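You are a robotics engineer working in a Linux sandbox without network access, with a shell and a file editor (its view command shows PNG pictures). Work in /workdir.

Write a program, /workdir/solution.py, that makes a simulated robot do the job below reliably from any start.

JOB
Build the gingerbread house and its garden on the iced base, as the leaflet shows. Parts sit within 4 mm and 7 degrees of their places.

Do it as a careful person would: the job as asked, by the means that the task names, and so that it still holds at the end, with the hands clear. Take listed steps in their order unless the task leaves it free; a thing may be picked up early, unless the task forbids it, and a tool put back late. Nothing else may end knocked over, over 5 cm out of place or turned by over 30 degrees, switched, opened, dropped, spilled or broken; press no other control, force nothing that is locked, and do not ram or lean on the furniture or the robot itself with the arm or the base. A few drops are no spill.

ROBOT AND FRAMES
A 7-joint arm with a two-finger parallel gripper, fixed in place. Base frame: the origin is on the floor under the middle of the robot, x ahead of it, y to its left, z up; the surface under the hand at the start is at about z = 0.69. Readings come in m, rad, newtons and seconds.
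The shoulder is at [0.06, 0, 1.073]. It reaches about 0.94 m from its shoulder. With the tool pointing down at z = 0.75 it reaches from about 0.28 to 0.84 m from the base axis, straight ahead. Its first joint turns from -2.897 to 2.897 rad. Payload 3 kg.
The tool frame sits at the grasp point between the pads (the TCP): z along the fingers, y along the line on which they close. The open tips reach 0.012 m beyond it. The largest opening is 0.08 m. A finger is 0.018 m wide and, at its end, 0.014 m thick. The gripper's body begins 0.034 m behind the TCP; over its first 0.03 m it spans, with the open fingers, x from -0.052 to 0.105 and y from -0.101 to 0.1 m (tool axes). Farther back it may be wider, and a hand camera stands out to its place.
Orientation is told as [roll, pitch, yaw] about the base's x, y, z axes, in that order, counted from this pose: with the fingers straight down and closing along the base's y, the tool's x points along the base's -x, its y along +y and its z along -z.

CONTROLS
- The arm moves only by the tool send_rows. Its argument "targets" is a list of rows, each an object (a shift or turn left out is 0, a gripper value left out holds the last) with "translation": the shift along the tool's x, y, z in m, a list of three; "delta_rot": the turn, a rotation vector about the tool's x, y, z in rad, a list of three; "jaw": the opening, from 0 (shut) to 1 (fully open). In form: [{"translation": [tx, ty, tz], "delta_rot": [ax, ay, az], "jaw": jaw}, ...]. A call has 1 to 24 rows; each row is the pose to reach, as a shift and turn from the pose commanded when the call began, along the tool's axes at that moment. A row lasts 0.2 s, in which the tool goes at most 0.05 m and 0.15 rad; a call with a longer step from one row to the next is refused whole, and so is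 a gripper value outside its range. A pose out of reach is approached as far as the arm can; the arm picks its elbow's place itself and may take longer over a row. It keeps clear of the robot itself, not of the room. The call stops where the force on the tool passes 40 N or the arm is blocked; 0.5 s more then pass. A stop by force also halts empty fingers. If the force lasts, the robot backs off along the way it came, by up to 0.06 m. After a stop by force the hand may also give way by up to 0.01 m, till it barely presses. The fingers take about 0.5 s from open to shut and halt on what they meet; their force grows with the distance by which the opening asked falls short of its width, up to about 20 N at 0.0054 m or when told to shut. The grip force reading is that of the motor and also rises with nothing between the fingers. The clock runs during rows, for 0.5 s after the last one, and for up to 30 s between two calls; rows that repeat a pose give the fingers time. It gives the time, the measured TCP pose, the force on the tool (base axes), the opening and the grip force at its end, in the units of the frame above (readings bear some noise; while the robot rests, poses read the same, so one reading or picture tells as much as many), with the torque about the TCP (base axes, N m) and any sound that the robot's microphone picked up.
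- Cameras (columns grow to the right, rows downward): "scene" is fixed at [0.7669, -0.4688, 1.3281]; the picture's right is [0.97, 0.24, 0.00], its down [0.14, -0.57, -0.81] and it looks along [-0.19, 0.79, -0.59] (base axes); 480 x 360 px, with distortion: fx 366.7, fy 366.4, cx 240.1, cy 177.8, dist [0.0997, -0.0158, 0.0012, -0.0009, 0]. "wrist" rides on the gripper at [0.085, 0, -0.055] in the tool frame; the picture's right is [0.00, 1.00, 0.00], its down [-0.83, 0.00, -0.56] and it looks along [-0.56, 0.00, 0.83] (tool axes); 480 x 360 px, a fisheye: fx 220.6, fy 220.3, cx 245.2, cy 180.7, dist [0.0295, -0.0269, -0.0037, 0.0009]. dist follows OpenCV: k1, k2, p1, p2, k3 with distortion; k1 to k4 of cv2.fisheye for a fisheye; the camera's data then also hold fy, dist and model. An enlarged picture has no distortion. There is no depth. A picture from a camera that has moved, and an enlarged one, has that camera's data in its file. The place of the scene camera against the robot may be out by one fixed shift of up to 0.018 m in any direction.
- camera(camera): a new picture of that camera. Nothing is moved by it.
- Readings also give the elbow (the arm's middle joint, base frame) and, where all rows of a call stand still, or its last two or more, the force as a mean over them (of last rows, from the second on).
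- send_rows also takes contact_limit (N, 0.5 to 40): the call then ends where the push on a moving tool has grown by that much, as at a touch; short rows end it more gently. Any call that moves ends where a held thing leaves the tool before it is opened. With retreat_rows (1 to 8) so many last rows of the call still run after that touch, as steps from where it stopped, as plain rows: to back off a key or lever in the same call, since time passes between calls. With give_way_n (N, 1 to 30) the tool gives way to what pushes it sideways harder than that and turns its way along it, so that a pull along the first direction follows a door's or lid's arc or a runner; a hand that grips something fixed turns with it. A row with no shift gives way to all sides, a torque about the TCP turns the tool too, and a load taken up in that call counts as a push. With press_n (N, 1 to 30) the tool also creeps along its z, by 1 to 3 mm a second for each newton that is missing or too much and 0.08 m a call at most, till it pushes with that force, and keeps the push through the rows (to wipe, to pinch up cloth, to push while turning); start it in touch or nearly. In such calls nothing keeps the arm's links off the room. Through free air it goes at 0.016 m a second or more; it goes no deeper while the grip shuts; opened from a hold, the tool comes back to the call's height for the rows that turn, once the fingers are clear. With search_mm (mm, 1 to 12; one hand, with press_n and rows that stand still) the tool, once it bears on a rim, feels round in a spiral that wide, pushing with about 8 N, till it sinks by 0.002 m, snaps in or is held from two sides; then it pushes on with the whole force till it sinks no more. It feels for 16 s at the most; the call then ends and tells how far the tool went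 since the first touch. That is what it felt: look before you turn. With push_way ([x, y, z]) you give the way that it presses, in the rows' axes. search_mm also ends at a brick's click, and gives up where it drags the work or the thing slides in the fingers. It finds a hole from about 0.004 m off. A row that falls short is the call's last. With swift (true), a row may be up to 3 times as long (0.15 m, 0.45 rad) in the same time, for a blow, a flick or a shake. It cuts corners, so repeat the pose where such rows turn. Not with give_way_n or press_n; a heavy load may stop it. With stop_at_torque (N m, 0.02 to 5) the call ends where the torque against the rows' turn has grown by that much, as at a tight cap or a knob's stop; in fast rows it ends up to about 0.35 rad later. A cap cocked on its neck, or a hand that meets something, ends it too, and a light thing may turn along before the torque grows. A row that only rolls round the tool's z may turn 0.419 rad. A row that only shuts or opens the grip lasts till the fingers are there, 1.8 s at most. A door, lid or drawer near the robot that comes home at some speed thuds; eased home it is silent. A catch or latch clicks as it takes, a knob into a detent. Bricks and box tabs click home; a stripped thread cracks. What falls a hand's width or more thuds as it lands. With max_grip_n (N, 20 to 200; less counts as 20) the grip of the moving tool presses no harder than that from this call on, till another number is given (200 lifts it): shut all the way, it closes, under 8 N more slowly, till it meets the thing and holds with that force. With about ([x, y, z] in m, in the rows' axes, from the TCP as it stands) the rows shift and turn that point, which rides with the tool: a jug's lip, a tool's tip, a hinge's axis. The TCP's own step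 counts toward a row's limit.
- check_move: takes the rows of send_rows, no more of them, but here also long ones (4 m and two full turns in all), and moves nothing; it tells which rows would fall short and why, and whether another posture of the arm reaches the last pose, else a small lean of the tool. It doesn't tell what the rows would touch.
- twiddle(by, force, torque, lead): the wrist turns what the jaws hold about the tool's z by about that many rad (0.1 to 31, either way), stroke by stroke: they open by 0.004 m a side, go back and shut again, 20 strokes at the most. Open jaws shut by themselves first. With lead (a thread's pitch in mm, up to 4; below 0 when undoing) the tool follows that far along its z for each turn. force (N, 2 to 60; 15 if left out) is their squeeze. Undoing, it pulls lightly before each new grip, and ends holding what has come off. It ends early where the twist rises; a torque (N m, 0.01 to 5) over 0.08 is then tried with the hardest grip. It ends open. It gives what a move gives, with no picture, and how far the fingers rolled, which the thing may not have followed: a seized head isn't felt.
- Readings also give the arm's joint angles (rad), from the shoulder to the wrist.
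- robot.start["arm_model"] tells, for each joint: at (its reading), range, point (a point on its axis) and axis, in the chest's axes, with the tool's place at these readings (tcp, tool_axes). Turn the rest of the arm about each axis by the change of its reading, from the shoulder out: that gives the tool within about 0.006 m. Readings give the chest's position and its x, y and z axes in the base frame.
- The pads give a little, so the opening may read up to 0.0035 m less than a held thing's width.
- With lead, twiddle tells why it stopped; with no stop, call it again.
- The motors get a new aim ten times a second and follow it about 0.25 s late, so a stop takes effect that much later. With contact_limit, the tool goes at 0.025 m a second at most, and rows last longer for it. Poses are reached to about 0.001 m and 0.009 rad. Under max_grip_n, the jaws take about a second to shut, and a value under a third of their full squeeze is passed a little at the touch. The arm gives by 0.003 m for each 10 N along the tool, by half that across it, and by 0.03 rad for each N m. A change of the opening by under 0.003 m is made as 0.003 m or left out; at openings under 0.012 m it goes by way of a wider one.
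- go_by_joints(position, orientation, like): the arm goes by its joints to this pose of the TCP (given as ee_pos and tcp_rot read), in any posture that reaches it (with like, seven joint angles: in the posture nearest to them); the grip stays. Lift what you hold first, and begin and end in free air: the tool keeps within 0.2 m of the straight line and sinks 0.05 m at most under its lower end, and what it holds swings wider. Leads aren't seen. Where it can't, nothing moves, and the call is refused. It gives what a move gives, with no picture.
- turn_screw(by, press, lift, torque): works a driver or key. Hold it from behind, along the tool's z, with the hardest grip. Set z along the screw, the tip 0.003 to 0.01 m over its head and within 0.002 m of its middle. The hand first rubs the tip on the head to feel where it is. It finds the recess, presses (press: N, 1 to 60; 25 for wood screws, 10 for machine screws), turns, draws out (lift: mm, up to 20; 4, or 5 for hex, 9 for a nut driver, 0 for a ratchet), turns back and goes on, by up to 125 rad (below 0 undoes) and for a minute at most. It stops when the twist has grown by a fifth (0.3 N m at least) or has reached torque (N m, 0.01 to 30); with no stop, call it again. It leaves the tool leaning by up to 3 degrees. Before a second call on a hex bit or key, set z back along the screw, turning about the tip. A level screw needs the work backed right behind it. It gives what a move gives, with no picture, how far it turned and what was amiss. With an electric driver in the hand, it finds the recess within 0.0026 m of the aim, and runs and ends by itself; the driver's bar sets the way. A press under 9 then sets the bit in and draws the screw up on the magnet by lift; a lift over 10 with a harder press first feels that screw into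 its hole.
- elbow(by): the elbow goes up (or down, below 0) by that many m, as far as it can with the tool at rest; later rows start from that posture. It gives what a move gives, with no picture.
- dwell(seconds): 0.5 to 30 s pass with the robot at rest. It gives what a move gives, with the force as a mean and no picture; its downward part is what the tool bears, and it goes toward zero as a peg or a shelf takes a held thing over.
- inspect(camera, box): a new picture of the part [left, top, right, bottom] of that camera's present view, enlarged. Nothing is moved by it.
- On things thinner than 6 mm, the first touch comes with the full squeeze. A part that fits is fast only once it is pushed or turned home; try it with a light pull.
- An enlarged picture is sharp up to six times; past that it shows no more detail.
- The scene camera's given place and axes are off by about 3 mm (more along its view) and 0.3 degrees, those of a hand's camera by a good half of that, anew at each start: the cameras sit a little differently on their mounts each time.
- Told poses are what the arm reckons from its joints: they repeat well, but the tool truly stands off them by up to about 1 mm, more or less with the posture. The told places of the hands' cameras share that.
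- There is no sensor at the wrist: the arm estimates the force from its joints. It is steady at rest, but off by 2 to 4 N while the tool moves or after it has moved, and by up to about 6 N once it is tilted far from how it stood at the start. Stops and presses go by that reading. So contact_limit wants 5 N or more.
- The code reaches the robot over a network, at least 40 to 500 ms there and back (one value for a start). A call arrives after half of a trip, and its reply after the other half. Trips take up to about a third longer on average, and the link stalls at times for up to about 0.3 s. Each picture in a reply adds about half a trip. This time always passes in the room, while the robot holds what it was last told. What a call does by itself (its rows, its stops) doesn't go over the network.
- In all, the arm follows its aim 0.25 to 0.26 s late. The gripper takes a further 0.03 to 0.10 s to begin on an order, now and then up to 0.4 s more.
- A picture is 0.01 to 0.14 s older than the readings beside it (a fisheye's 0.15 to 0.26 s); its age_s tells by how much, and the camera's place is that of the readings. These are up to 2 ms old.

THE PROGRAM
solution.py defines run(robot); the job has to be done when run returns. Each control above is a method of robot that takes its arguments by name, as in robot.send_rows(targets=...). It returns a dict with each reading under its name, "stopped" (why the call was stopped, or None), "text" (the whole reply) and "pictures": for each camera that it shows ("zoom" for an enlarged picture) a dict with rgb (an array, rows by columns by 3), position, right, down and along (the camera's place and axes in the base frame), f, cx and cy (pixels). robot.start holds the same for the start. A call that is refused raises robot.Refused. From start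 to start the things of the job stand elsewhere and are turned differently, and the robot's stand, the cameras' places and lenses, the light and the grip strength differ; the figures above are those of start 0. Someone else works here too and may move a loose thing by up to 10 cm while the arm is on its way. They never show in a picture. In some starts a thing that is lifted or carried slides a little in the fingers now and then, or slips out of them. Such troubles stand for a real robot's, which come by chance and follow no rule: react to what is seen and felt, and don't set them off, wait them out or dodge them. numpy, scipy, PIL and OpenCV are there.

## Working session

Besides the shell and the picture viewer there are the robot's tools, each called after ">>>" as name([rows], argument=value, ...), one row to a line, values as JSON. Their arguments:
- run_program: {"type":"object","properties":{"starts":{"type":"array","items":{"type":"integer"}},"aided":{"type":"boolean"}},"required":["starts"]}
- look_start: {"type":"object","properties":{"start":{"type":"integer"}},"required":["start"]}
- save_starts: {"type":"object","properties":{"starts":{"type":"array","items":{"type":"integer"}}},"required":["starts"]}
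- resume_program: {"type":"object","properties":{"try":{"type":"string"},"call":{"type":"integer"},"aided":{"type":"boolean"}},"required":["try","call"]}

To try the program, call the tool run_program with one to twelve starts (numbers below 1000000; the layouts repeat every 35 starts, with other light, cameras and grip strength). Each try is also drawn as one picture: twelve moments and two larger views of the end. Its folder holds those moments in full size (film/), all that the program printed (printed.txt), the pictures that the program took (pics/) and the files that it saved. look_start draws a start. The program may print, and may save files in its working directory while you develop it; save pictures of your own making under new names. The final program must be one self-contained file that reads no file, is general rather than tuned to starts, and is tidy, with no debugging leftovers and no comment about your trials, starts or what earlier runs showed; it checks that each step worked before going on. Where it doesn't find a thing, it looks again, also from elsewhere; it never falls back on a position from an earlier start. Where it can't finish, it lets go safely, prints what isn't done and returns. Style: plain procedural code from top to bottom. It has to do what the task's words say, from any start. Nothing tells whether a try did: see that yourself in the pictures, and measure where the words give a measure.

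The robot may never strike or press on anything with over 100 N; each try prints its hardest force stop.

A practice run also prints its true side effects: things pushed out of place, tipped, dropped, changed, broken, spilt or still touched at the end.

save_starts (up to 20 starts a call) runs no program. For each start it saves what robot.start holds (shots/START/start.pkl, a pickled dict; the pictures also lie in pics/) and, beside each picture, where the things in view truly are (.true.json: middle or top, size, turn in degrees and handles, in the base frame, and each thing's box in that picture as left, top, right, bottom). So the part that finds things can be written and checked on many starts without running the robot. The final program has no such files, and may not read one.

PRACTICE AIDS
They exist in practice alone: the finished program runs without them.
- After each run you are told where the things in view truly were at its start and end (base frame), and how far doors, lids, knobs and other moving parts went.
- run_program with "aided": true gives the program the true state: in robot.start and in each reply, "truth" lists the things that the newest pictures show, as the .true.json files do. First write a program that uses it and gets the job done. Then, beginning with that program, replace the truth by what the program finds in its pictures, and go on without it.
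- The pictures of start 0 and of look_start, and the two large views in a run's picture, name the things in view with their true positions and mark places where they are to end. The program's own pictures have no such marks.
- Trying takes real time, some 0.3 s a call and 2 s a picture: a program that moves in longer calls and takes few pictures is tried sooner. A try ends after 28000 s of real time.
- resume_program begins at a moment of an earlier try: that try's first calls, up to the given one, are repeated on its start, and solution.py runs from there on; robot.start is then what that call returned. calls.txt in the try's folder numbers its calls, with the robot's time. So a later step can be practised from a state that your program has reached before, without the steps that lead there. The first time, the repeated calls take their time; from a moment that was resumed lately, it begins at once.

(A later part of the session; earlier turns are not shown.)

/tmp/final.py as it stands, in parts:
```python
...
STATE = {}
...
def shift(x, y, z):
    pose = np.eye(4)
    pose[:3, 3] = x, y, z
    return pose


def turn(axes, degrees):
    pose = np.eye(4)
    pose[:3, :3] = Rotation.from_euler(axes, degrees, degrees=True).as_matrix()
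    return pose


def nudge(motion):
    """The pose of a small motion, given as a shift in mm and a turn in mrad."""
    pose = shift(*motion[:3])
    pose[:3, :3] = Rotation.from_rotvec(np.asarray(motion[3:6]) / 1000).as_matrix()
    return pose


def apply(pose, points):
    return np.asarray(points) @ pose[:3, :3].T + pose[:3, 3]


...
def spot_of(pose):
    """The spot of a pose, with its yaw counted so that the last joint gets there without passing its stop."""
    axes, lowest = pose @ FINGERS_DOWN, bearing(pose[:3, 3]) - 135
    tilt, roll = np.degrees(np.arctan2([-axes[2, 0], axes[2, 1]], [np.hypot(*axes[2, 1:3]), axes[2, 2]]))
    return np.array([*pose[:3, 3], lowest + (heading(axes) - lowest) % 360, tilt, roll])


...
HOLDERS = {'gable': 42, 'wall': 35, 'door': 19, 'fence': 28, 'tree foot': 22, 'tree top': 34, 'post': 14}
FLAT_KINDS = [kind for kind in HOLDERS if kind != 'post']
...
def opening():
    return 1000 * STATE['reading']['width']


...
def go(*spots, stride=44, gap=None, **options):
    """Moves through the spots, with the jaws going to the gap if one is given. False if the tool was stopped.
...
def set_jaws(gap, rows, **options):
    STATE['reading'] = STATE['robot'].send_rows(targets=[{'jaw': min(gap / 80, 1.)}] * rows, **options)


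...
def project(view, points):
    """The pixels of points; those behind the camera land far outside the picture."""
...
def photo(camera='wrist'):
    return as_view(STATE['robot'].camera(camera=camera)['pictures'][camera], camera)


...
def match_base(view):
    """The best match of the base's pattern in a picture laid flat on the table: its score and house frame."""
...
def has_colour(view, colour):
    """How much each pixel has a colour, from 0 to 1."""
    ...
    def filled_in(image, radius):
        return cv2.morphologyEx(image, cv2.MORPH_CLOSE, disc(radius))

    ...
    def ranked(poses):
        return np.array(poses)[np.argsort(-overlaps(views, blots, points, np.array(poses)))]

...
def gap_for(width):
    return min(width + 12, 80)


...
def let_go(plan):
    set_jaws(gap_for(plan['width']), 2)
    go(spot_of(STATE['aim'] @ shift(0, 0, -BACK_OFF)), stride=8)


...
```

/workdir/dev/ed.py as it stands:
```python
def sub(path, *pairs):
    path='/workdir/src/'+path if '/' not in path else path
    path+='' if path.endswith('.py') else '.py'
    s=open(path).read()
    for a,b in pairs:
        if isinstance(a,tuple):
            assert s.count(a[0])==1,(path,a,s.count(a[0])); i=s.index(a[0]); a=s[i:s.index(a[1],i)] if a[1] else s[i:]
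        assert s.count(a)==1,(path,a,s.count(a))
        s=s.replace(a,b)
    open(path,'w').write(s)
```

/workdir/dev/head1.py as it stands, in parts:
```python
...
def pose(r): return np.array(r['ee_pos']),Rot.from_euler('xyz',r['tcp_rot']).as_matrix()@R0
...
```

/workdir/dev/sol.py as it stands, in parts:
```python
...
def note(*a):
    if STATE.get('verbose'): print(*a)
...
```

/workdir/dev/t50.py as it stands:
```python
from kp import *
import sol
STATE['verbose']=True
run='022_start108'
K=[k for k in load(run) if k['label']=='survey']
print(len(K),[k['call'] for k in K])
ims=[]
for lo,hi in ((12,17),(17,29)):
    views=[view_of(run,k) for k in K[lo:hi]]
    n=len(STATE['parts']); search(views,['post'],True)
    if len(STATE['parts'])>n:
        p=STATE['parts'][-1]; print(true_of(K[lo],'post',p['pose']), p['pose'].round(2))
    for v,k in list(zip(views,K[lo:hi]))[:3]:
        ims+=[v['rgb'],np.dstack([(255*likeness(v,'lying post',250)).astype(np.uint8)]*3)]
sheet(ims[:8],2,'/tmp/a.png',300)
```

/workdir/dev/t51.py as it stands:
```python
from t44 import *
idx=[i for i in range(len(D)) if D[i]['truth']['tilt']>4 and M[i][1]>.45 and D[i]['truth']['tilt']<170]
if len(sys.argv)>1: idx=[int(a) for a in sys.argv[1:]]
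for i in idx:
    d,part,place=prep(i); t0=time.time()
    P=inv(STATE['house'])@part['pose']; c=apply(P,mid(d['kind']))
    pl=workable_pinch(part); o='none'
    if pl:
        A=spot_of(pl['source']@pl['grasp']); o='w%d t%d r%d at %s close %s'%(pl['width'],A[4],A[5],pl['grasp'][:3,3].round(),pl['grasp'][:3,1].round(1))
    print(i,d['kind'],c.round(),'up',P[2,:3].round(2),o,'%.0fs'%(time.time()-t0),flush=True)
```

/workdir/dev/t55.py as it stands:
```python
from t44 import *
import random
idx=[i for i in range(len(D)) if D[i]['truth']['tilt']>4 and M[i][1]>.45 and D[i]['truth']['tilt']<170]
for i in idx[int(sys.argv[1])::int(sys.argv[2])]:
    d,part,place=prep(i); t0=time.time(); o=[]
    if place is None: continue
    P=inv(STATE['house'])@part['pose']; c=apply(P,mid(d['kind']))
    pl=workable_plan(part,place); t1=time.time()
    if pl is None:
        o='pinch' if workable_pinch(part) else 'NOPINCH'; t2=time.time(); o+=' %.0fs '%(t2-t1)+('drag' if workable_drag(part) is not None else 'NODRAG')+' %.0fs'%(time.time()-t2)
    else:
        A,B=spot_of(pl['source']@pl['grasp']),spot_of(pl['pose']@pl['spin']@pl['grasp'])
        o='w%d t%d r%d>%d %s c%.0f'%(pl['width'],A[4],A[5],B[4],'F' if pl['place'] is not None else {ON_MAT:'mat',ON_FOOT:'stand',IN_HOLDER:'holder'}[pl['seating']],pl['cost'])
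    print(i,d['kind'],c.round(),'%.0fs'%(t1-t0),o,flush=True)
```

```bash
cd /workdir/dev; cat > e15.py <<'X'
from ed import sub
sub('g_job',
("""    if opening() > 2 and STATE['reading']['grasp_force'] > 8:
""","""    if STATE['gripping']:
"""),
("""    set_jaws(gap_for(plan['width']), 2)
    go(spot_of(STATE['aim'] @""","""    set_jaws(gap_for(plan['width']), 2)
    STATE['gripping'] = False
    go(spot_of(STATE['aim'] @"""),
("""        set_jaws(0, 3, max_grip_n=20)
        note('grip'""","""        grip()
        note('grip'"""),
("""            set_jaws(0, 3, max_grip_n=20)
        let_go(plan)""","""            grip()
        let_go(plan)"""),
("def holds(plan):","""def grip():
    set_jaws(0, 3, max_grip_n=20)
    STATE['gripping'] = True


def holds(plan):"""),
("holders=[], white={},\n","holders=[], white={}, gripping=False,\n"),
("""        pose, tolerance = pose @ turn('z', np.degrees(np.arctan2(-pose[2, 0], pose[2, 1]))), .08 + .2 * (pose[2, 2] > .9)
""","""        pose = pose @ turn('z', np.degrees(np.arctan2(-pose[2, 0], pose[2, 1])))
        tolerance += .2 * (pose[2, 2] > .9)
"""),
('"""Measures the pose of a loose part: from above if it stands as expected, else from all sides. False if it is gone."""',
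 '"""Measures a loose part\'s pose: from above if it stands as expected, else from all sides. False if it is gone."""'))
sub('d_base',("        score, house = match_base(photo())\n","        house = match_base(photo())[1]\n"),("note('base sought', score, ","note('base sought', "))
sub('e_find',
("""        image = np.maximum(image, np.minimum(*[filled_in(has_colour(view, stripe), 6) for stripe in ('pale green', 'white')]))
""","""        stripes = [filled_in(has_colour(view, colour), 6) for colour in ('pale green', 'white')]
        image = np.maximum(image, np.minimum(*stripes))
"""),
("""        return np.concatenate([project(view, point) / size + .5 - np.argwhere(blot).mean(0)[::-1]
                               for view, (blot, _, size) in zip(views, blots) if blot.any()] + [(point - expected) / 30])
""","""        seen = [project(view, point) / size + .5 - np.argwhere(blot).mean(0)[::-1]
                for view, (blot, _, size) in zip(views, blots) if blot.any()]
        return np.concatenate([*seen, (point - expected) / 30])
"""),
("""    poses = ranked([middle @ nudge(np.r_[0, 0, 0, 1000 * swing]) for swing in Rotation.random(2000, random).as_rotvec()])
""","""    swings = 1000 * Rotation.random(2000, random).as_rotvec()
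    poses = ranked([middle @ nudge([0, 0, 0, *swing]) for swing in swings])
"""),
("""        layers = (apply(STATE['house'], layer) for layer in cells)
        view['pixels'], view['nearness'] = zip(*[
            (project(view, layer).clip(-9, 999).astype(np.float16),
             ((250 / norm(layer - view['pose'][:3, 3], axis=-1).clip(50)) ** 3).astype(np.float16)) for layer in layers])
""","""        view['pixels'], view['nearness'] = [], []
        for layer in (apply(STATE['house'], layer) for layer in cells):
            view['pixels'].append(np.float16(project(view, layer).clip(-9, 999)))
            view['nearness'].append(np.float16((250 / norm(layer - view['pose'][:3, 3], axis=-1).clip(50)) ** 3))
"""))
sub('f_plan',
("""            if kind == holder['for'] or part['fallen'] and kind in FLAT_KINDS and HOLDERS[holder['for']] > HOLDERS[kind]:
""","""            long_enough = kind in FLAT_KINDS and HOLDERS[holder['for']] > HOLDERS[kind]
            if kind == holder['for'] or part['fallen'] and long_enough:
"""),
("""                width, taper = np.ptp(y[pinched]), np.ptp(nearby) - np.ptp(y[pinched])
                left, right = (np.c_[x, z][pinched & (abs(y - side) < .7)] for side in (y[pinched].min(), y[pinched].max()))
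""","""                sides, width = (y[pinched].min(), y[pinched].max()), np.ptp(y[pinched])
                left, right = (np.c_[x, z][pinched & (abs(y - side) < .7)] for side in sides)
                taper = np.ptp(nearby) - width
"""),
("axes @ shift(offset, y[pinched].min() + width / 2, tips - 12)","axes @ shift(offset, np.mean(sides), tips - 12)"))
X
python3 e15.py; cd ..; python3 mkfinal.py /tmp/final.py; ./mk.sh; cd dev; python3 t50.py | grep -v "^ \[" | cut -c1-100; python3 t51.py 118 60; python3 t55.py 3 25
```

```text
undefined set()
unused {None}
1661 lines
41 [26, 29, 32, 35, 38, 41, 44, 47, 50, 53, 56, 59, 82, 85, 88, 91, 94, 98, 101, 104, 107, 110, 113,
post [0.66, 0.18, 0.11, 0.01, 0.01, 0.01, 0.0, 0.0]
(array([-1.77185375,  0.30550831,  1.68336865]), {'name': 'candy post', 'centre': [0.597, 0.305, 0.7
post [0.45, 0.1, 0.05, 0.05, 0.05, 0.02, 0.01, 0.01]
(array([-2.22522568,  0.01780397,  1.14765704]), {'name': 'candy post', 'centre': [0.597, 0.305, 0.7
118 red gumdrop [  3. -85.   9.] up [0.   0.9  0.43] w17 t39 r-19 at [-1.  8. 28.] close [-0.7 -0.5  0.4] 6s
60 tree top [138.  10.   1.] up [0.   0.89 0.45] w42 t-20 r0 at [ 0.  3. 28.] close [ 1.   0.  -0.1] 3s
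5 yellow gumdrop [ 340. -158.   -9.] 1s w17 t51 r0>-38 F c14
55 tree foot [103.  16.  18.] 0s w6 t-36 r0>46 F c12
85 tree foot [328. 104.   9.] 0s pinch 2s NODRAG 1s
115 door [-205.  107.   11.] 1s w28 t23 r0>29 F c19
```

```bash
cd /workdir; python3 mkfinal.py; cp -r src dev/src_024; cp solution.py dev/final_024.py
```

```text
undefined set()
unused {None}
1661 lines
```

>>> run_program(starts=[20,21,22,23,24,25,26,27,28,29,30,31], aided=false)

```text
start 20: the program ran to its end; ended at 1444 s after 875 calls; force stops 0; side effects: none; picture: runs/024_start20/film.png
truly, at the start (base frame, m): heart gable middle [0.438, 0.544, 0.762], turned -45.0 degrees; window gable middle [0.47, 0.406, 0.762], turned -45.0 degrees; house wall middle [0.342, 0.448, 0.736], turned -45.0 degrees; fence piece middle [0.293, 0.399, 0.724], turned -45.0 degrees; tree foot middle [0.823, 0.173, 0.736], turned -45.0 degrees; house wall middle [0.409, 0.346, 0.736], turned -45.0 degrees; fence piece middle [0.363, 0.3, 0.724], turned -45.0 degrees; tree foot middle [0.887, 0.109, 0.736], turned -45.0 degrees; chocolate door middle [0.54, 0.462, 0.731], turned -45.0 degrees; tree top middle [0.777, 0.127, 0.739], turned -45.0 degrees; candy post middle [0.947, 0.049, 0.737], turned -45.0 degrees; roof panel middle [0.699, 0.042, 0.714], turned -45.0 degrees; tree top middle [0.841, 0.063, 0.739], turned -45.0 degrees; candy post middle [0.901, 0.003, 0.737], turned -45.0 degrees; roof panel middle [0.781, -0.04, 0.714], turned -45.0 degrees; red gumdrop middle [0.551, 0.028, 0.716], turned -45.0 degrees
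truly, at the end (base frame, m): heart gable middle [0.639, 0.272, 0.767], turned -45.0 degrees; window gable middle [0.575, 0.208, 0.767], turned -45.0 degrees; fence piece middle [0.587, 0.093, 0.729], turned -45.0 degrees; tree foot middle [0.689, 0.179, 0.741], turned -45.0 degrees; house wall middle [0.639, 0.208, 0.741], turned -135.0 degrees; fence piece middle [0.46, 0.22, 0.729], turned -45.0 degrees; tree foot middle [0.547, 0.321, 0.741], turned -45.0 degrees; chocolate door middle [0.568, 0.2, 0.736], turned -45.0 degrees; tree top middle [0.689, 0.18, 0.757], turned -135.0 degrees; candy post middle [0.499, 0.182, 0.742], turned 42.0 degrees; roof panel middle [0.634, 0.212, 0.805], turned -45.0 degrees; tree top middle [0.547, 0.321, 0.757], turned 44.0 degrees; candy post middle [0.549, 0.131, 0.742], turned 33.0 degrees; roof panel middle [0.579, 0.266, 0.805], turned -45.0 degrees; red gumdrop middle [0.495, 0.261, 0.721], turned -106.0 degrees; yellow gumdrop middle [0.543, 0.176, 0.721], turned -95.0 degrees
The house and its garden are built.

start 21: the program ran to its end; ended at 1359 s after 770 calls; force stops 0; side effects: none; picture: runs/024_start21/film.png
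truly, at the start (base frame, m): heart gable middle [0.332, 0.579, 0.762], turned -45.0 degrees; window gable middle [0.363, 0.441, 0.762], turned -45.0 degrees; house wall middle [0.236, 0.484, 0.736], turned -45.0 degrees; fence piece middle [0.187, 0.434, 0.724], turned -45.0 degrees; tree foot middle [0.717, 0.208, 0.736], turned -45.0 degrees; house wall middle [0.303, 0.381, 0.736], turned -45.0 degrees; fence piece middle [0.257, 0.335, 0.724], turned -45.0 degrees; tree foot middle [0.781, 0.144, 0.736], turned -45.0 degrees; chocolate door middle [0.434, 0.498, 0.731], turned -45.0 degrees; tree top middle [0.671, 0.162, 0.739], turned -45.0 degrees; candy post middle [0.841, 0.084, 0.737], turned -45.0 degrees; roof panel middle [0.593, 0.077, 0.714], turned -45.0 degrees; tree top middle [0.735, 0.098, 0.739], turned -45.0 degrees; candy post middle [0.795, 0.038, 0.737], turned -45.0 degrees; roof panel middle [0.675, -0.004, 0.714], turned -45.0 degrees; red gumdrop middle [0.445, 0.063, 0.716], turned -45.0 degrees
truly, at the end (base frame, m): heart gable middle [0.533, 0.307, 0.767], turned -45.0 degrees; window gable middle [0.469, 0.243, 0.767], turned -45.0 degrees; house wall middle [0.532, 0.244, 0.741], turned -135.0 degrees; fence piece middle [0.481, 0.128, 0.729], turned -45.0 degrees; tree foot middle [0.582, 0.215, 0.741], turned -45.0 degrees; fence piece middle [0.354, 0.255, 0.729], turned -45.0 degrees; tree foot middle [0.441, 0.357, 0.741], turned -45.0 degrees; chocolate door middle [0.462, 0.236, 0.736], turned -45.0 degrees; tree top middle [0.582, 0.215, 0.757], turned -135.0 degrees; candy post middle [0.443, 0.167, 0.742], turned 12.0 degrees; roof panel middle [0.474, 0.302, 0.805], turned -45.0 degrees; tree top middle [0.441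, 0.357, 0.757], turned -135.0 degrees; candy post middle [0.393, 0.217, 0.742], turned -59.0 degrees; roof panel middle [0.528, 0.248, 0.805], turned -45.0 degrees; red gumdrop middle [0.388, 0.296, 0.721], turned -141.0 degrees; yellow gumdrop middle [0.436, 0.207, 0.728], turned -18.0 degrees
The house and its garden are built.

start 22: the program ran to its end; ended at 1304 s after 833 calls; force stops 0; side effects: none; picture: runs/024_start22/film.png
truly, at the start (base frame, m): heart gable middle [0.438, 0.473, 0.762], turned -45.0 degrees; window gable middle [0.47, 0.335, 0.762], turned -45.0 degrees; house wall middle [0.342, 0.378, 0.736], turned -45.0 degrees; fence piece middle [0.293, 0.328, 0.724], turned -45.0 degrees; tree foot middle [0.823, 0.102, 0.736], turned -45.0 degrees; house wall middle [0.409, 0.275, 0.736], turned -45.0 degrees; fence piece middle [0.363, 0.229, 0.724], turned -45.0 degrees; tree foot middle [0.887, 0.038, 0.736], turned -45.0 degrees; chocolate door middle [0.54, 0.392, 0.731], turned -45.0 degrees; tree top middle [0.777, 0.056, 0.739], turned -45.0 degrees; candy post middle [0.947, -0.022, 0.737], turned -45.0 degrees; roof panel middle [0.699, -0.029, 0.714], turned -45.0 degrees; tree top middle [0.841, -0.008, 0.739], turned -45.0 degrees; candy post middle [0.901, -0.068, 0.737], turned -45.0 degrees; roof panel middle [0.781, -0.11, 0.714], turned -45.0 degrees; red gumdrop middle [0.551, -0.043, 0.716], turned -45.0 degrees
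truly, at the end (base frame, m): heart gable middle [0.639, 0.201, 0.767], turned -45.0 degrees; window gable middle [0.576, 0.137, 0.767], turned -45.0 degrees; fence piece middle [0.459, 0.148, 0.729], turned -45.0 degrees; tree foot middle [0.689, 0.109, 0.741], turned -45.0 degrees; house wall middle [0.638, 0.138, 0.741], turned -135.0 degrees; fence piece middle [0.588, 0.022, 0.729], turned -45.0 degrees; tree foot middle [0.547, 0.25, 0.741], turned -45.0 degrees; chocolate door middle [0.568, 0.13, 0.736], turned 135.0 degrees; tree top middle [0.547, 0.251, 0.757], turned -135.0 degrees; candy post middle [0.498, 0.111, 0.742], turned 42.0 degrees; roof panel middle [0.58, 0.196, 0.805], turned -45.0 degrees; tree top middle [0.688, 0.108, 0.757], turned 45.0 degrees; candy post middle [0.55, 0.06, 0.742], turned 37.0 degrees; roof panel middle [0.634, 0.142, 0.805], turned -45.0 degrees; red gumdrop middle [0.494, 0.19, 0.721], turned -76.0 degrees; yellow gumdrop middle [0.544, 0.106, 0.721], turned 4.0 degrees
The house and its garden are built.

start 23: the program ran to its end; ended at 1175 s after 768 calls; force stops 0; side effects: none; picture: runs/024_start23/film.png
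truly, at the start (base frame, m): heart gable middle [0.367, 0.544, 0.762], turned -45.0 degrees; window gable middle [0.399, 0.406, 0.762], turned -45.0 degrees; house wall middle [0.271, 0.448, 0.736], turned -45.0 degrees; fence piece middle [0.222, 0.399, 0.724], turned -45.0 degrees; tree foot middle [0.752, 0.173, 0.736], turned -45.0 degrees; house wall middle [0.339, 0.346, 0.736], turned -45.0 degrees; fence piece middle [0.293, 0.3, 0.724], turned -45.0 degrees; tree foot middle [0.816, 0.109, 0.736], turned -45.0 degrees; chocolate door middle [0.469, 0.463, 0.731], turned -45.0 degrees; tree top middle [0.706, 0.127, 0.739], turned -45.0 degrees; candy post middle [0.876, 0.049, 0.737], turned -45.0 degrees; roof panel middle [0.629, 0.042, 0.714], turned -45.0 degrees; tree top middle [0.77, 0.063, 0.739], turned -45.0 degrees; candy post middle [0.83, 0.003, 0.737], turned -45.0 degrees; roof panel middle [0.71, -0.039, 0.714], turned -45.0 degrees; red gumdrop middle [0.48, 0.028, 0.716], turned -45.0 degrees
truly, at the end (base frame, m): heart gable middle [0.569, 0.272, 0.767], turned -45.0 degrees; window gable middle [0.505, 0.208, 0.767], turned -45.0 degrees; fence piece middle [0.518, 0.094, 0.729], turned -45.0 degrees; tree foot middle [0.618, 0.179, 0.741], turned -45.0 degrees; house wall middle [0.505, 0.271, 0.741], turned -135.0 degrees; fence piece middle [0.39, 0.22, 0.729], turned -45.0 degrees; tree foot middle [0.476, 0.32, 0.741], turned -45.0 degrees; chocolate door middle [0.497, 0.201, 0.736], turned 134.0 degrees; tree top middle [0.477, 0.321, 0.757], turned -135.0 degrees; candy post middle [0.478, 0.131, 0.742], turned 30.0 degrees; roof panel middle [0.564, 0.213, 0.805], turned -45.0 degrees; tree top middle [0.618, 0.18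, 0.757], turned -135.0 degrees; candy post middle [0.428, 0.182, 0.742], turned -44.0 degrees; roof panel middle [0.51, 0.267, 0.805], turned -45.0 degrees; red gumdrop middle [0.424, 0.261, 0.721], turned -134.0 degrees; yellow gumdrop middle [0.473, 0.176, 0.721], turned -23.0 degrees
The house and its garden are built.

start 24: the program ran to its end; ended at 1305 s after 880 calls; force stops 0; side effects: none; picture: runs/024_start24/film.png
truly, at the start (base frame, m): heart gable middle [0.119, 0.791, 0.762], turned -45.0 degrees; window gable middle [0.151, 0.653, 0.762], turned -45.0 degrees; house wall middle [0.024, 0.696, 0.736], turned -45.0 degrees; fence piece middle [-0.026, 0.646, 0.724], turned -45.0 degrees; tree foot middle [0.505, 0.42, 0.736], turned -45.0 degrees; house wall middle [0.091, 0.593, 0.736], turned -45.0 degrees; fence piece middle [0.045, 0.547, 0.724], turned -45.0 degrees; tree foot middle [0.568, 0.356, 0.736], turned -45.0 degrees; chocolate door middle [0.222, 0.71, 0.731], turned -45.0 degrees; tree top middle [0.459, 0.374, 0.739], turned -45.0 degrees; candy post middle [0.629, 0.296, 0.737], turned -45.0 degrees; roof panel middle [0.381, 0.289, 0.714], turned -45.0 degrees; tree top middle [0.522, 0.311, 0.739], turned -45.0 degrees; candy post middle [0.583, 0.25, 0.737], turned -45.0 degrees; roof panel middle [0.462, 0.208, 0.714], turned -45.0 degrees; red gumdrop middle [0.233, 0.275, 0.716], turned -45.0 degrees
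truly, at the end (base frame, m): heart gable middle [0.321, 0.519, 0.767], turned -45.0 degrees; window gable middle [0.257, 0.456, 0.767], turned -45.0 degrees; fence piece middle [0.269, 0.34, 0.729], turned -45.0 degrees; tree foot middle [0.229, 0.568, 0.741], turned -45.0 degrees; house wall middle [0.32, 0.457, 0.741], turned 45.0 degrees; fence piece middle [0.142, 0.468, 0.729], turned -45.0 degrees; tree foot middle [0.371, 0.427, 0.741], turned -45.0 degrees; chocolate door middle [0.25, 0.449, 0.736], turned -45.0 degrees; tree top middle [0.37, 0.427, 0.757], turned -135.0 degrees; candy post middle [0.231, 0.379, 0.742], turned -45.0 degrees; roof panel middle [0.316, 0.46, 0.805], turned -45.0 degrees; tree top middle [0.229, 0.569, 0.757], turned 45.0 degrees; candy post middle [0.18, 0.43, 0.742], turned -76.0 degrees; roof panel middle [0.262, 0.514, 0.805], turned -45.0 degrees; red gumdrop middle [0.176, 0.509, 0.721], turned 159.0 degrees; yellow gumdrop middle [0.225, 0.424, 0.721], turned -5.0 degrees
The house and its garden are built.

start 25: the program ran to its end; ended at 1206 s after 804 calls; force stops 0; side effects: none; picture: runs/024_start25/film.png
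truly, at the start (base frame, m): heart gable middle [0.594, 0.075, 0.762], turned -90.0 degrees; window gable middle [0.519, -0.045, 0.762], turned -90.0 degrees; house wall middle [0.459, 0.075, 0.736], turned -90.0 degrees; fence piece middle [0.389, 0.075, 0.724], turned -90.0 degrees; tree foot middle [0.604, -0.46, 0.736], turned -90.0 degrees; house wall middle [0.434, -0.045, 0.736], turned -90.0 degrees; fence piece middle [0.369, -0.045, 0.724], turned -90.0 degrees; tree foot middle [0.604, -0.55, 0.736], turned -90.0 degrees; chocolate door middle [0.609, -0.055, 0.731], turned -90.0 degrees; tree top middle [0.539, -0.46, 0.739], turned -90.0 degrees; candy post middle [0.604, -0.635, 0.737], turned -90.0 degrees; roof panel middle [0.424, -0.465, 0.714], turned -90.0 degrees; tree top middle [0.539, -0.55, 0.739], turned -90.0 degrees; candy post middle [0.539, -0.635, 0.737], turned -90.0 degrees; roof panel middle [0.424, -0.58, 0.714], turned -90.0 degrees; red gumdrop middle [0.309, -0.37, 0.716], turned -90.0 degrees
truly, at the end (base frame, m): heart gable middle [0.544, -0.26, 0.767], turned -90.0 degrees; window gable middle [0.454, -0.26, 0.767], turned -90.0 degrees; house wall middle [0.499, -0.215, 0.741], turned 180.0 degrees; fence piece middle [0.381, -0.17, 0.729], turned -91.0 degrees; tree foot middle [0.514, -0.36, 0.741], turned -90.0 degrees; fence piece middle [0.381, -0.35, 0.729], turned -90.0 degrees; tree foot middle [0.514, -0.16, 0.741], turned -90.0 degrees; chocolate door middle [0.444, -0.26, 0.736], turned 90.0 degrees; tree top middle [0.514, -0.36, 0.757], turned -178.0 degrees; candy post middle [0.381, -0.296, 0.742], turned -15.0 degrees; roof panel middle [0.498, -0.222, 0.805], turned -90.0 degrees; tree top middle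 [0.514, -0.161, 0.757], turned 180.0 degrees; candy post middle [0.381, -0.224, 0.742], turned -29.0 degrees; roof panel middle [0.499, -0.298, 0.805], turned -90.0 degrees; red gumdrop middle [0.434, -0.165, 0.721], turned -143.0 degrees; yellow gumdrop middle [0.409, -0.26, 0.721], turned -105.0 degrees
The house and its garden are built.

start 26: the program ran to its end; ended at 1345 s after 922 calls; force stops 0; side effects: none; picture: runs/024_start26/film.png
truly, at the start (base frame, m): heart gable middle [0.402, 0.579, 0.762], turned -45.0 degrees; window gable middle [0.434, 0.441, 0.762], turned -45.0 degrees; house wall middle [0.307, 0.484, 0.736], turned -45.0 degrees; fence piece middle [0.257, 0.434, 0.724], turned -45.0 degrees; tree foot middle [0.788, 0.208, 0.736], turned -45.0 degrees; house wall middle [0.374, 0.381, 0.736], turned -45.0 degrees; fence piece middle [0.328, 0.335, 0.724], turned -45.0 degrees; tree foot middle [0.851, 0.144, 0.736], turned -45.0 degrees; chocolate door middle [0.505, 0.498, 0.731], turned -45.0 degrees; tree top middle [0.742, 0.162, 0.739], turned -45.0 degrees; candy post middle [0.911, 0.084, 0.737], turned -45.0 degrees; roof panel middle [0.664, 0.077, 0.714], turned -45.0 degrees; tree top middle [0.805, 0.098, 0.739], turned -45.0 degrees; candy post middle [0.865, 0.038, 0.737], turned -45.0 degrees; roof panel middle [0.745, -0.004, 0.714], turned -45.0 degrees; red gumdrop middle [0.515, 0.063, 0.716], turned -45.0 degrees
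truly, at the end (base frame, m): heart gable middle [0.604, 0.307, 0.767], turned -45.0 degrees; window gable middle [0.54, 0.243, 0.767], turned -45.0 degrees; fence piece middle [0.425, 0.255, 0.729], turned -45.0 degrees; tree foot middle [0.653, 0.215, 0.741], turned -45.0 degrees; house wall middle [0.603, 0.244, 0.741], turned -135.0 degrees; fence piece middle [0.552, 0.128, 0.729], turned -45.0 degrees; tree foot middle [0.512, 0.357, 0.741], turned -45.0 degrees; chocolate door middle [0.533, 0.236, 0.736], turned -45.0 degrees; tree top middle [0.653, 0.215, 0.757], turned -134.0 degrees; candy post middle [0.514, 0.167, 0.742], turned 36.0 degrees; roof panel middle [0.598, 0.248, 0.805], turned -45.0 degrees; tree top middle [0.512, 0.357, 0.757], turned 45.0 degrees; candy post middle [0.463, 0.217, 0.742], turned -62.0 degrees; roof panel middle [0.545, 0.302, 0.805], turned -45.0 degrees; red gumdrop middle [0.459, 0.297, 0.721], turned -118.0 degrees; yellow gumdrop middle [0.509, 0.211, 0.721], turned -166.0 degrees
The house and its garden are built.

start 27: the program ran to its end; ended at 1392 s after 759 calls; force stops 0; side effects: none; picture: runs/024_start27/film.png
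truly, at the start (base frame, m): heart gable middle [0.367, 0.544, 0.762], turned -45.0 degrees; window gable middle [0.399, 0.406, 0.762], turned -45.0 degrees; house wall middle [0.271, 0.448, 0.736], turned -45.0 degrees; fence piece middle [0.222, 0.399, 0.724], turned -45.0 degrees; tree foot middle [0.752, 0.173, 0.736], turned -45.0 degrees; house wall middle [0.339, 0.346, 0.736], turned -45.0 degrees; fence piece middle [0.293, 0.3, 0.724], turned -45.0 degrees; tree foot middle [0.816, 0.109, 0.736], turned -45.0 degrees; chocolate door middle [0.469, 0.463, 0.731], turned -45.0 degrees; tree top middle [0.706, 0.127, 0.739], turned -45.0 degrees; candy post middle [0.876, 0.049, 0.737], turned -45.0 degrees; roof panel middle [0.629, 0.042, 0.714], turned -45.0 degrees; tree top middle [0.77, 0.063, 0.739], turned -45.0 degrees; candy post middle [0.83, 0.003, 0.737], turned -45.0 degrees; roof panel middle [0.71, -0.039, 0.714], turned -45.0 degrees; red gumdrop middle [0.48, 0.028, 0.716], turned -45.0 degrees
truly, at the end (base frame, m): heart gable middle [0.569, 0.272, 0.767], turned -45.0 degrees; window gable middle [0.505, 0.208, 0.767], turned -45.0 degrees; fence piece middle [0.517, 0.092, 0.729], turned -45.0 degrees; tree foot middle [0.618, 0.18, 0.741], turned -45.0 degrees; house wall middle [0.506, 0.271, 0.741], turned -135.0 degrees; fence piece middle [0.39, 0.22, 0.729], turned -45.0 degrees; tree foot middle [0.477, 0.321, 0.741], turned -45.0 degrees; chocolate door middle [0.497, 0.201, 0.736], turned 135.0 degrees; tree top middle [0.618, 0.18, 0.757], turned -135.0 degrees; candy post middle [0.478, 0.131, 0.742], turned 37.0 degrees; roof panel middle [0.563, 0.213, 0.805], turned -45.0 degrees; tree top middle [0.476, 0.321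, 0.757], turned -135.0 degrees; candy post middle [0.428, 0.182, 0.742], turned -44.0 degrees; roof panel middle [0.51, 0.267, 0.805], turned -45.0 degrees; red gumdrop middle [0.423, 0.261, 0.721], turned -126.0 degrees; yellow gumdrop middle [0.473, 0.176, 0.721], turned 58.0 degrees
The house and its garden are built.

start 28: the program ran to its end; ended at 1133 s after 768 calls; force stops 0; side effects: none; picture: runs/024_start28/film.png
truly, at the start (base frame, m): heart gable middle [0.402, 0.65, 0.762], turned -45.0 degrees; window gable middle [0.434, 0.512, 0.762], turned -45.0 degrees; house wall middle [0.307, 0.554, 0.736], turned -45.0 degrees; fence piece middle [0.257, 0.505, 0.724], turned -45.0 degrees; tree foot middle [0.788, 0.279, 0.736], turned -45.0 degrees; house wall middle [0.374, 0.452, 0.736], turned -45.0 degrees; fence piece middle [0.328, 0.406, 0.724], turned -45.0 degrees; tree foot middle [0.851, 0.215, 0.736], turned -45.0 degrees; chocolate door middle [0.505, 0.569, 0.731], turned -45.0 degrees; tree top middle [0.742, 0.233, 0.739], turned -45.0 degrees; candy post middle [0.911, 0.155, 0.737], turned -45.0 degrees; roof panel middle [0.664, 0.148, 0.714], turned -45.0 degrees; tree top middle [0.805, 0.169, 0.739], turned -45.0 degrees; candy post middle [0.865, 0.109, 0.737], turned -45.0 degrees; roof panel middle [0.745, 0.066, 0.714], turned -45.0 degrees; red gumdrop middle [0.515, 0.134, 0.716], turned -45.0 degrees
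truly, at the end (base frame, m): heart gable middle [0.604, 0.378, 0.767], turned -45.0 degrees; window gable middle [0.54, 0.314, 0.767], turned -45.0 degrees; house wall middle [0.541, 0.377, 0.741], turned -135.0 degrees; fence piece middle [0.425, 0.326, 0.729], turned -45.0 degrees; tree foot middle [0.653, 0.285, 0.741], turned -45.0 degrees; fence piece middle [0.552, 0.199, 0.729], turned -45.0 degrees; tree foot middle [0.512, 0.427, 0.741], turned -45.0 degrees; chocolate door middle [0.533, 0.306, 0.736], turned -45.0 degrees; tree top middle [0.653, 0.285, 0.757], turned -135.0 degrees; candy post middle [0.463, 0.288, 0.742], turned -85.0 degrees; roof panel middle [0.599, 0.319, 0.805], turned -45.0 degrees; tree top middle [0.512, 0.427, 0.757], turned -135.0 degrees; candy post middle [0.514, 0.236, 0.742], turned 47.0 degrees; roof panel middle [0.544, 0.372, 0.805], turned -45.0 degrees; red gumdrop middle [0.459, 0.367, 0.721], turned -114.0 degrees; yellow gumdrop middle [0.508, 0.282, 0.721], turned -16.0 degrees
The house and its garden are built.

start 29: the program ran to its end; ended at 1230 s after 780 calls; force stops 0; side effects: none; picture: runs/024_start29/film.png
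truly, at the start (base frame, m): heart gable middle [0.594, 0.175, 0.762], turned -90.0 degrees; window gable middle [0.519, 0.055, 0.762], turned -90.0 degrees; house wall middle [0.459, 0.175, 0.736], turned -90.0 degrees; fence piece middle [0.389, 0.175, 0.724], turned -90.0 degrees; tree foot middle [0.604, -0.36, 0.736], turned -90.0 degrees; house wall middle [0.434, 0.055, 0.736], turned -90.0 degrees; fence piece middle [0.369, 0.055, 0.724], turned -90.0 degrees; tree foot middle [0.604, -0.45, 0.736], turned -90.0 degrees; chocolate door middle [0.609, 0.045, 0.731], turned -90.0 degrees; tree top middle [0.539, -0.36, 0.739], turned -90.0 degrees; candy post middle [0.604, -0.535, 0.737], turned -90.0 degrees; roof panel middle [0.424, -0.365, 0.714], turned -90.0 degrees; tree top middle [0.539, -0.45, 0.739], turned -90.0 degrees; candy post middle [0.539, -0.535, 0.737], turned -90.0 degrees; roof panel middle [0.424, -0.48, 0.714], turned -90.0 degrees; red gumdrop middle [0.309, -0.27, 0.716], turned -90.0 degrees
truly, at the end (base frame, m): heart gable middle [0.544, -0.16, 0.767], turned -90.0 degrees; window gable middle [0.453, -0.16, 0.767], turned -90.0 degrees; house wall middle [0.499, -0.116, 0.741], turned 180.0 degrees; fence piece middle [0.381, -0.25, 0.729], turned -90.0 degrees; tree foot middle [0.514, -0.06, 0.741], turned -90.0 degrees; fence piece middle [0.381, -0.07, 0.729], turned -90.0 degrees; tree foot middle [0.514, -0.26, 0.741], turned -90.0 degrees; chocolate door middle [0.443, -0.16, 0.736], turned 90.0 degrees; tree top middle [0.514, -0.26, 0.757], turned 180.0 degrees; candy post middle [0.381, -0.196, 0.742], turned -46.0 degrees; roof panel middle [0.499, -0.122, 0.805], turned -90.0 degrees; tree top middle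 [0.513, -0.061, 0.757], turned 180.0 degrees; candy post middle [0.381, -0.124, 0.742], turned -87.0 degrees; roof panel middle [0.498, -0.198, 0.805], turned -90.0 degrees; red gumdrop middle [0.434, -0.065, 0.721], turned 167.0 degrees; yellow gumdrop middle [0.409, -0.16, 0.721], turned 59.0 degrees
The house and its garden are built.

start 30: the program ran to its end; ended at 1301 s after 794 calls; force stops 0; side effects: none; picture: runs/024_start30/film.png
truly, at the start (base frame, m): heart gable middle [0.367, 0.614, 0.762], turned -45.0 degrees; window gable middle [0.399, 0.477, 0.762], turned -45.0 degrees; house wall middle [0.272, 0.519, 0.736], turned -45.0 degrees; fence piece middle [0.222, 0.47, 0.724], turned -45.0 degrees; tree foot middle [0.752, 0.243, 0.736], turned -45.0 degrees; house wall middle [0.339, 0.416, 0.736], turned -45.0 degrees; fence piece middle [0.293, 0.371, 0.724], turned -45.0 degrees; tree foot middle [0.816, 0.18, 0.736], turned -45.0 degrees; chocolate door middle [0.47, 0.533, 0.731], turned -45.0 degrees; tree top middle [0.706, 0.197, 0.739], turned -45.0 degrees; candy post middle [0.876, 0.12, 0.737], turned -45.0 degrees; roof panel middle [0.629, 0.112, 0.714], turned -45.0 degrees; tree top middle [0.77, 0.134, 0.739], turned -45.0 degrees; candy post middle [0.83, 0.074, 0.737], turned -45.0 degrees; roof panel middle [0.71, 0.031, 0.714], turned -45.0 degrees; red gumdrop middle [0.48, 0.098, 0.716], turned -45.0 degrees
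truly, at the end (base frame, m): heart gable middle [0.568, 0.342, 0.767], turned -45.0 degrees; window gable middle [0.505, 0.279, 0.767], turned -45.0 degrees; fence piece middle [0.517, 0.163, 0.729], turned -45.0 degrees; tree foot middle [0.618, 0.25, 0.741], turned -45.0 degrees; house wall middle [0.568, 0.279, 0.741], turned -135.0 degrees; fence piece middle [0.39, 0.291, 0.729], turned -45.0 degrees; tree foot middle [0.477, 0.391, 0.741], turned -45.0 degrees; chocolate door middle [0.497, 0.271, 0.736], turned -45.0 degrees; tree top middle [0.619, 0.251, 0.757], turned -135.0 degrees; candy post middle [0.479, 0.201, 0.742], turned 47.0 degrees; roof panel middle [0.563, 0.283, 0.805], turned -45.0 degrees; tree top middle [0.477, 0.392, 0.757], turned -135.0 degrees; candy post middle [0.427, 0.252, 0.742], turned -89.0 degrees; roof panel middle [0.51, 0.338, 0.805], turned -45.0 degrees; red gumdrop middle [0.423, 0.332, 0.721], turned -134.0 degrees; yellow gumdrop middle [0.473, 0.247, 0.721], turned -120.0 degrees
The house and its garden are built.

start 31: the program ran to its end; ended at 1244 s after 890 calls; force stops 0; side effects: none; picture: runs/024_start31/film.png
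truly, at the start (base frame, m): heart gable middle [0.594, 0.075, 0.762], turned -90.0 degrees; window gable middle [0.519, -0.045, 0.762], turned -90.0 degrees; house wall middle [0.459, 0.075, 0.736], turned -90.0 degrees; fence piece middle [0.389, 0.075, 0.724], turned -90.0 degrees; tree foot middle [0.604, -0.46, 0.736], turned -90.0 degrees; house wall middle [0.434, -0.045, 0.736], turned -90.0 degrees; fence piece middle [0.369, -0.045, 0.724], turned -90.0 degrees; tree foot middle [0.604, -0.55, 0.736], turned -90.0 degrees; chocolate door middle [0.609, -0.055, 0.731], turned -90.0 degrees; tree top middle [0.539, -0.46, 0.739], turned -90.0 degrees; candy post middle [0.604, -0.635, 0.737], turned -90.0 degrees; roof panel middle [0.424, -0.465, 0.714], turned -90.0 degrees; tree top middle [0.539, -0.55, 0.739], turned -90.0 degrees; candy post middle [0.539, -0.635, 0.737], turned -90.0 degrees; roof panel middle [0.424, -0.58, 0.714], turned -90.0 degrees; red gumdrop middle [0.309, -0.37, 0.716], turned -90.0 degrees
truly, at the end (base frame, m): heart gable middle [0.544, -0.26, 0.767], turned -90.0 degrees; window gable middle [0.453, -0.26, 0.767], turned -90.0 degrees; fence piece middle [0.38, -0.17, 0.729], turned -90.0 degrees; tree foot middle [0.513, -0.36, 0.741], turned -90.0 degrees; house wall middle [0.498, -0.304, 0.741], turned 180.0 degrees; fence piece middle [0.38, -0.35, 0.729], turned -90.0 degrees; tree foot middle [0.513, -0.16, 0.741], turned -90.0 degrees; chocolate door middle [0.443, -0.26, 0.736], turned 90.0 degrees; tree top middle [0.513, -0.36, 0.757], turned 180.0 degrees; candy post middle [0.38, -0.296, 0.742], turned -16.0 degrees; roof panel middle [0.498, -0.222, 0.805], turned -90.0 degrees; tree top middle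 [0.514, -0.161, 0.757], turned -180.0 degrees; candy post middle [0.38, -0.224, 0.742], turned -31.0 degrees; roof panel middle [0.499, -0.298, 0.805], turned -90.0 degrees; red gumdrop middle [0.434, -0.165, 0.721], turned -137.0 degrees; yellow gumdrop middle [0.408, -0.26, 0.721], turned -76.0 degrees
The house and its garden are built.
```

```bash
cd /workdir; ls runs/024_start21 runs/024_start21/film; grep -v "check_move" runs/024_start21/calls.txt | awk '{print $4}' | sort | uniq -c; ls runs/024_start21/pics | wc -l; python3 - <<'X'
from PIL import Image
print(Image.open('/workdir/runs/024_start21/film.png').size)
X
```

```text
runs/024_start21:
calls.txt
film
film.png
pics
printed.txt
solution.py

runs/024_start21/film:
00_0s.png
01_40s.png
02_105s.png
03_154s.png
04_214s.png
05_305s.png
06_483s.png
07_665s.png
08_821s.png
09_961s.png
10_1193s.png
11_1359s.png
     13 camera
     42 elbow
     25 go_by_joints
    137 inspect
    426 send_rows
304
(1280, 1000)
```

View /workdir/runs/024_start21/film.png

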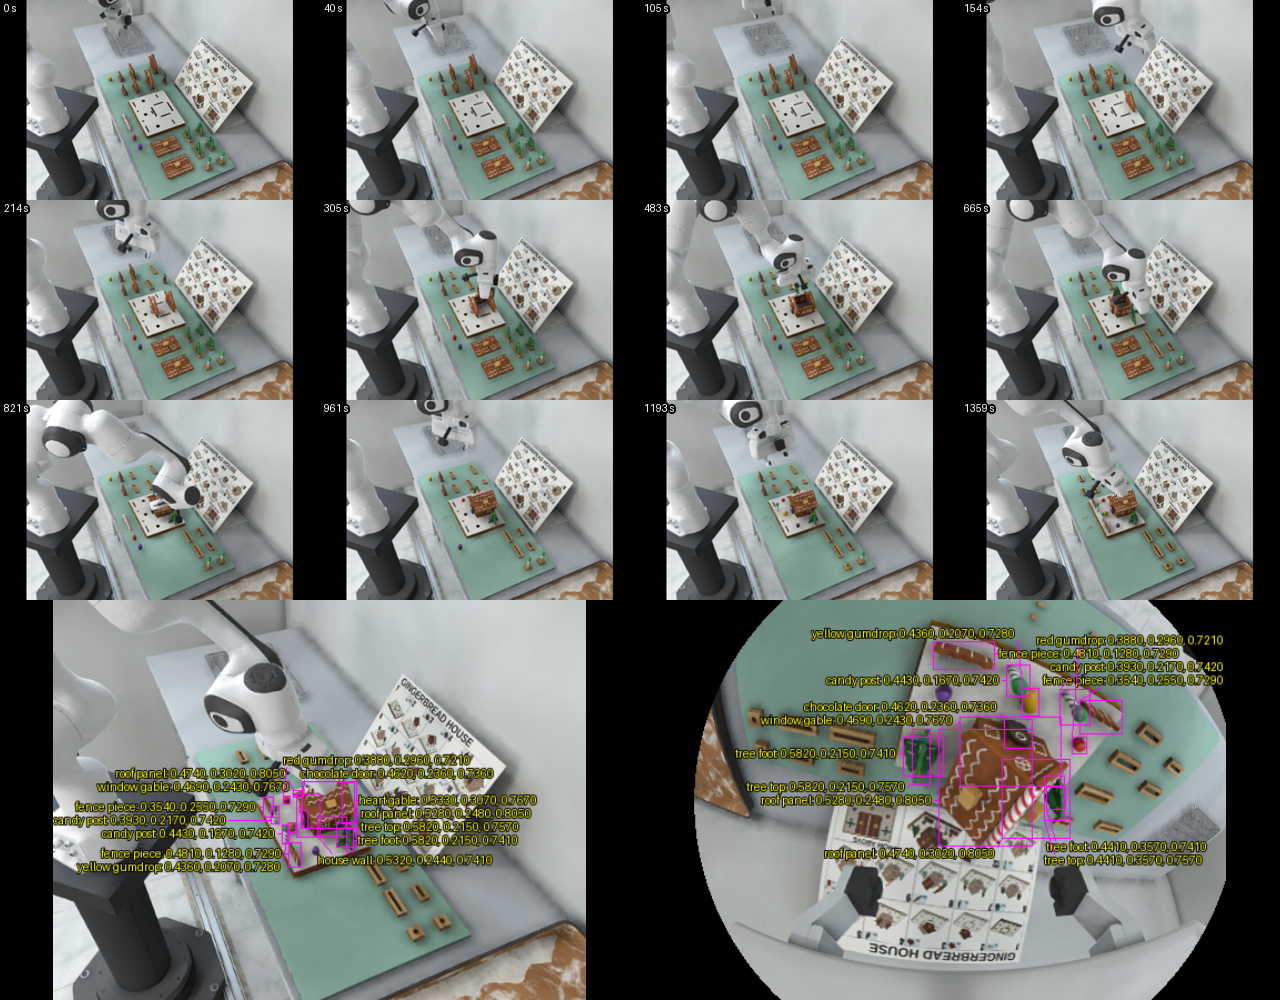

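```bash
cd /workdir; ls; ls runs | tail -20; wc -l src/*.py solution.py; cmp solution.py dev/final_024.py && echo same
```

```text
dev
lay.py
mk.sh
mkdrop.sh
mkfinal.py
mont.py
pics
runs
shots
solution.py
src
start0
022_start108
022_start109
023_start140
023_start141
023_start142
023_start143
023_start144
023_start145
024_start20
024_start21
024_start22
024_start23
024_start24
024_start25
024_start26
024_start27
024_start28
024_start29
024_start30
024_start31
    80 src/a_core.py
   210 src/b_model.py
   155 src/c_arm.py
   165 src/d_base.py
   313 src/e_find.py
   345 src/f_plan.py
   429 src/g_job.py
  1661 solution.py
  3358 total
same
```

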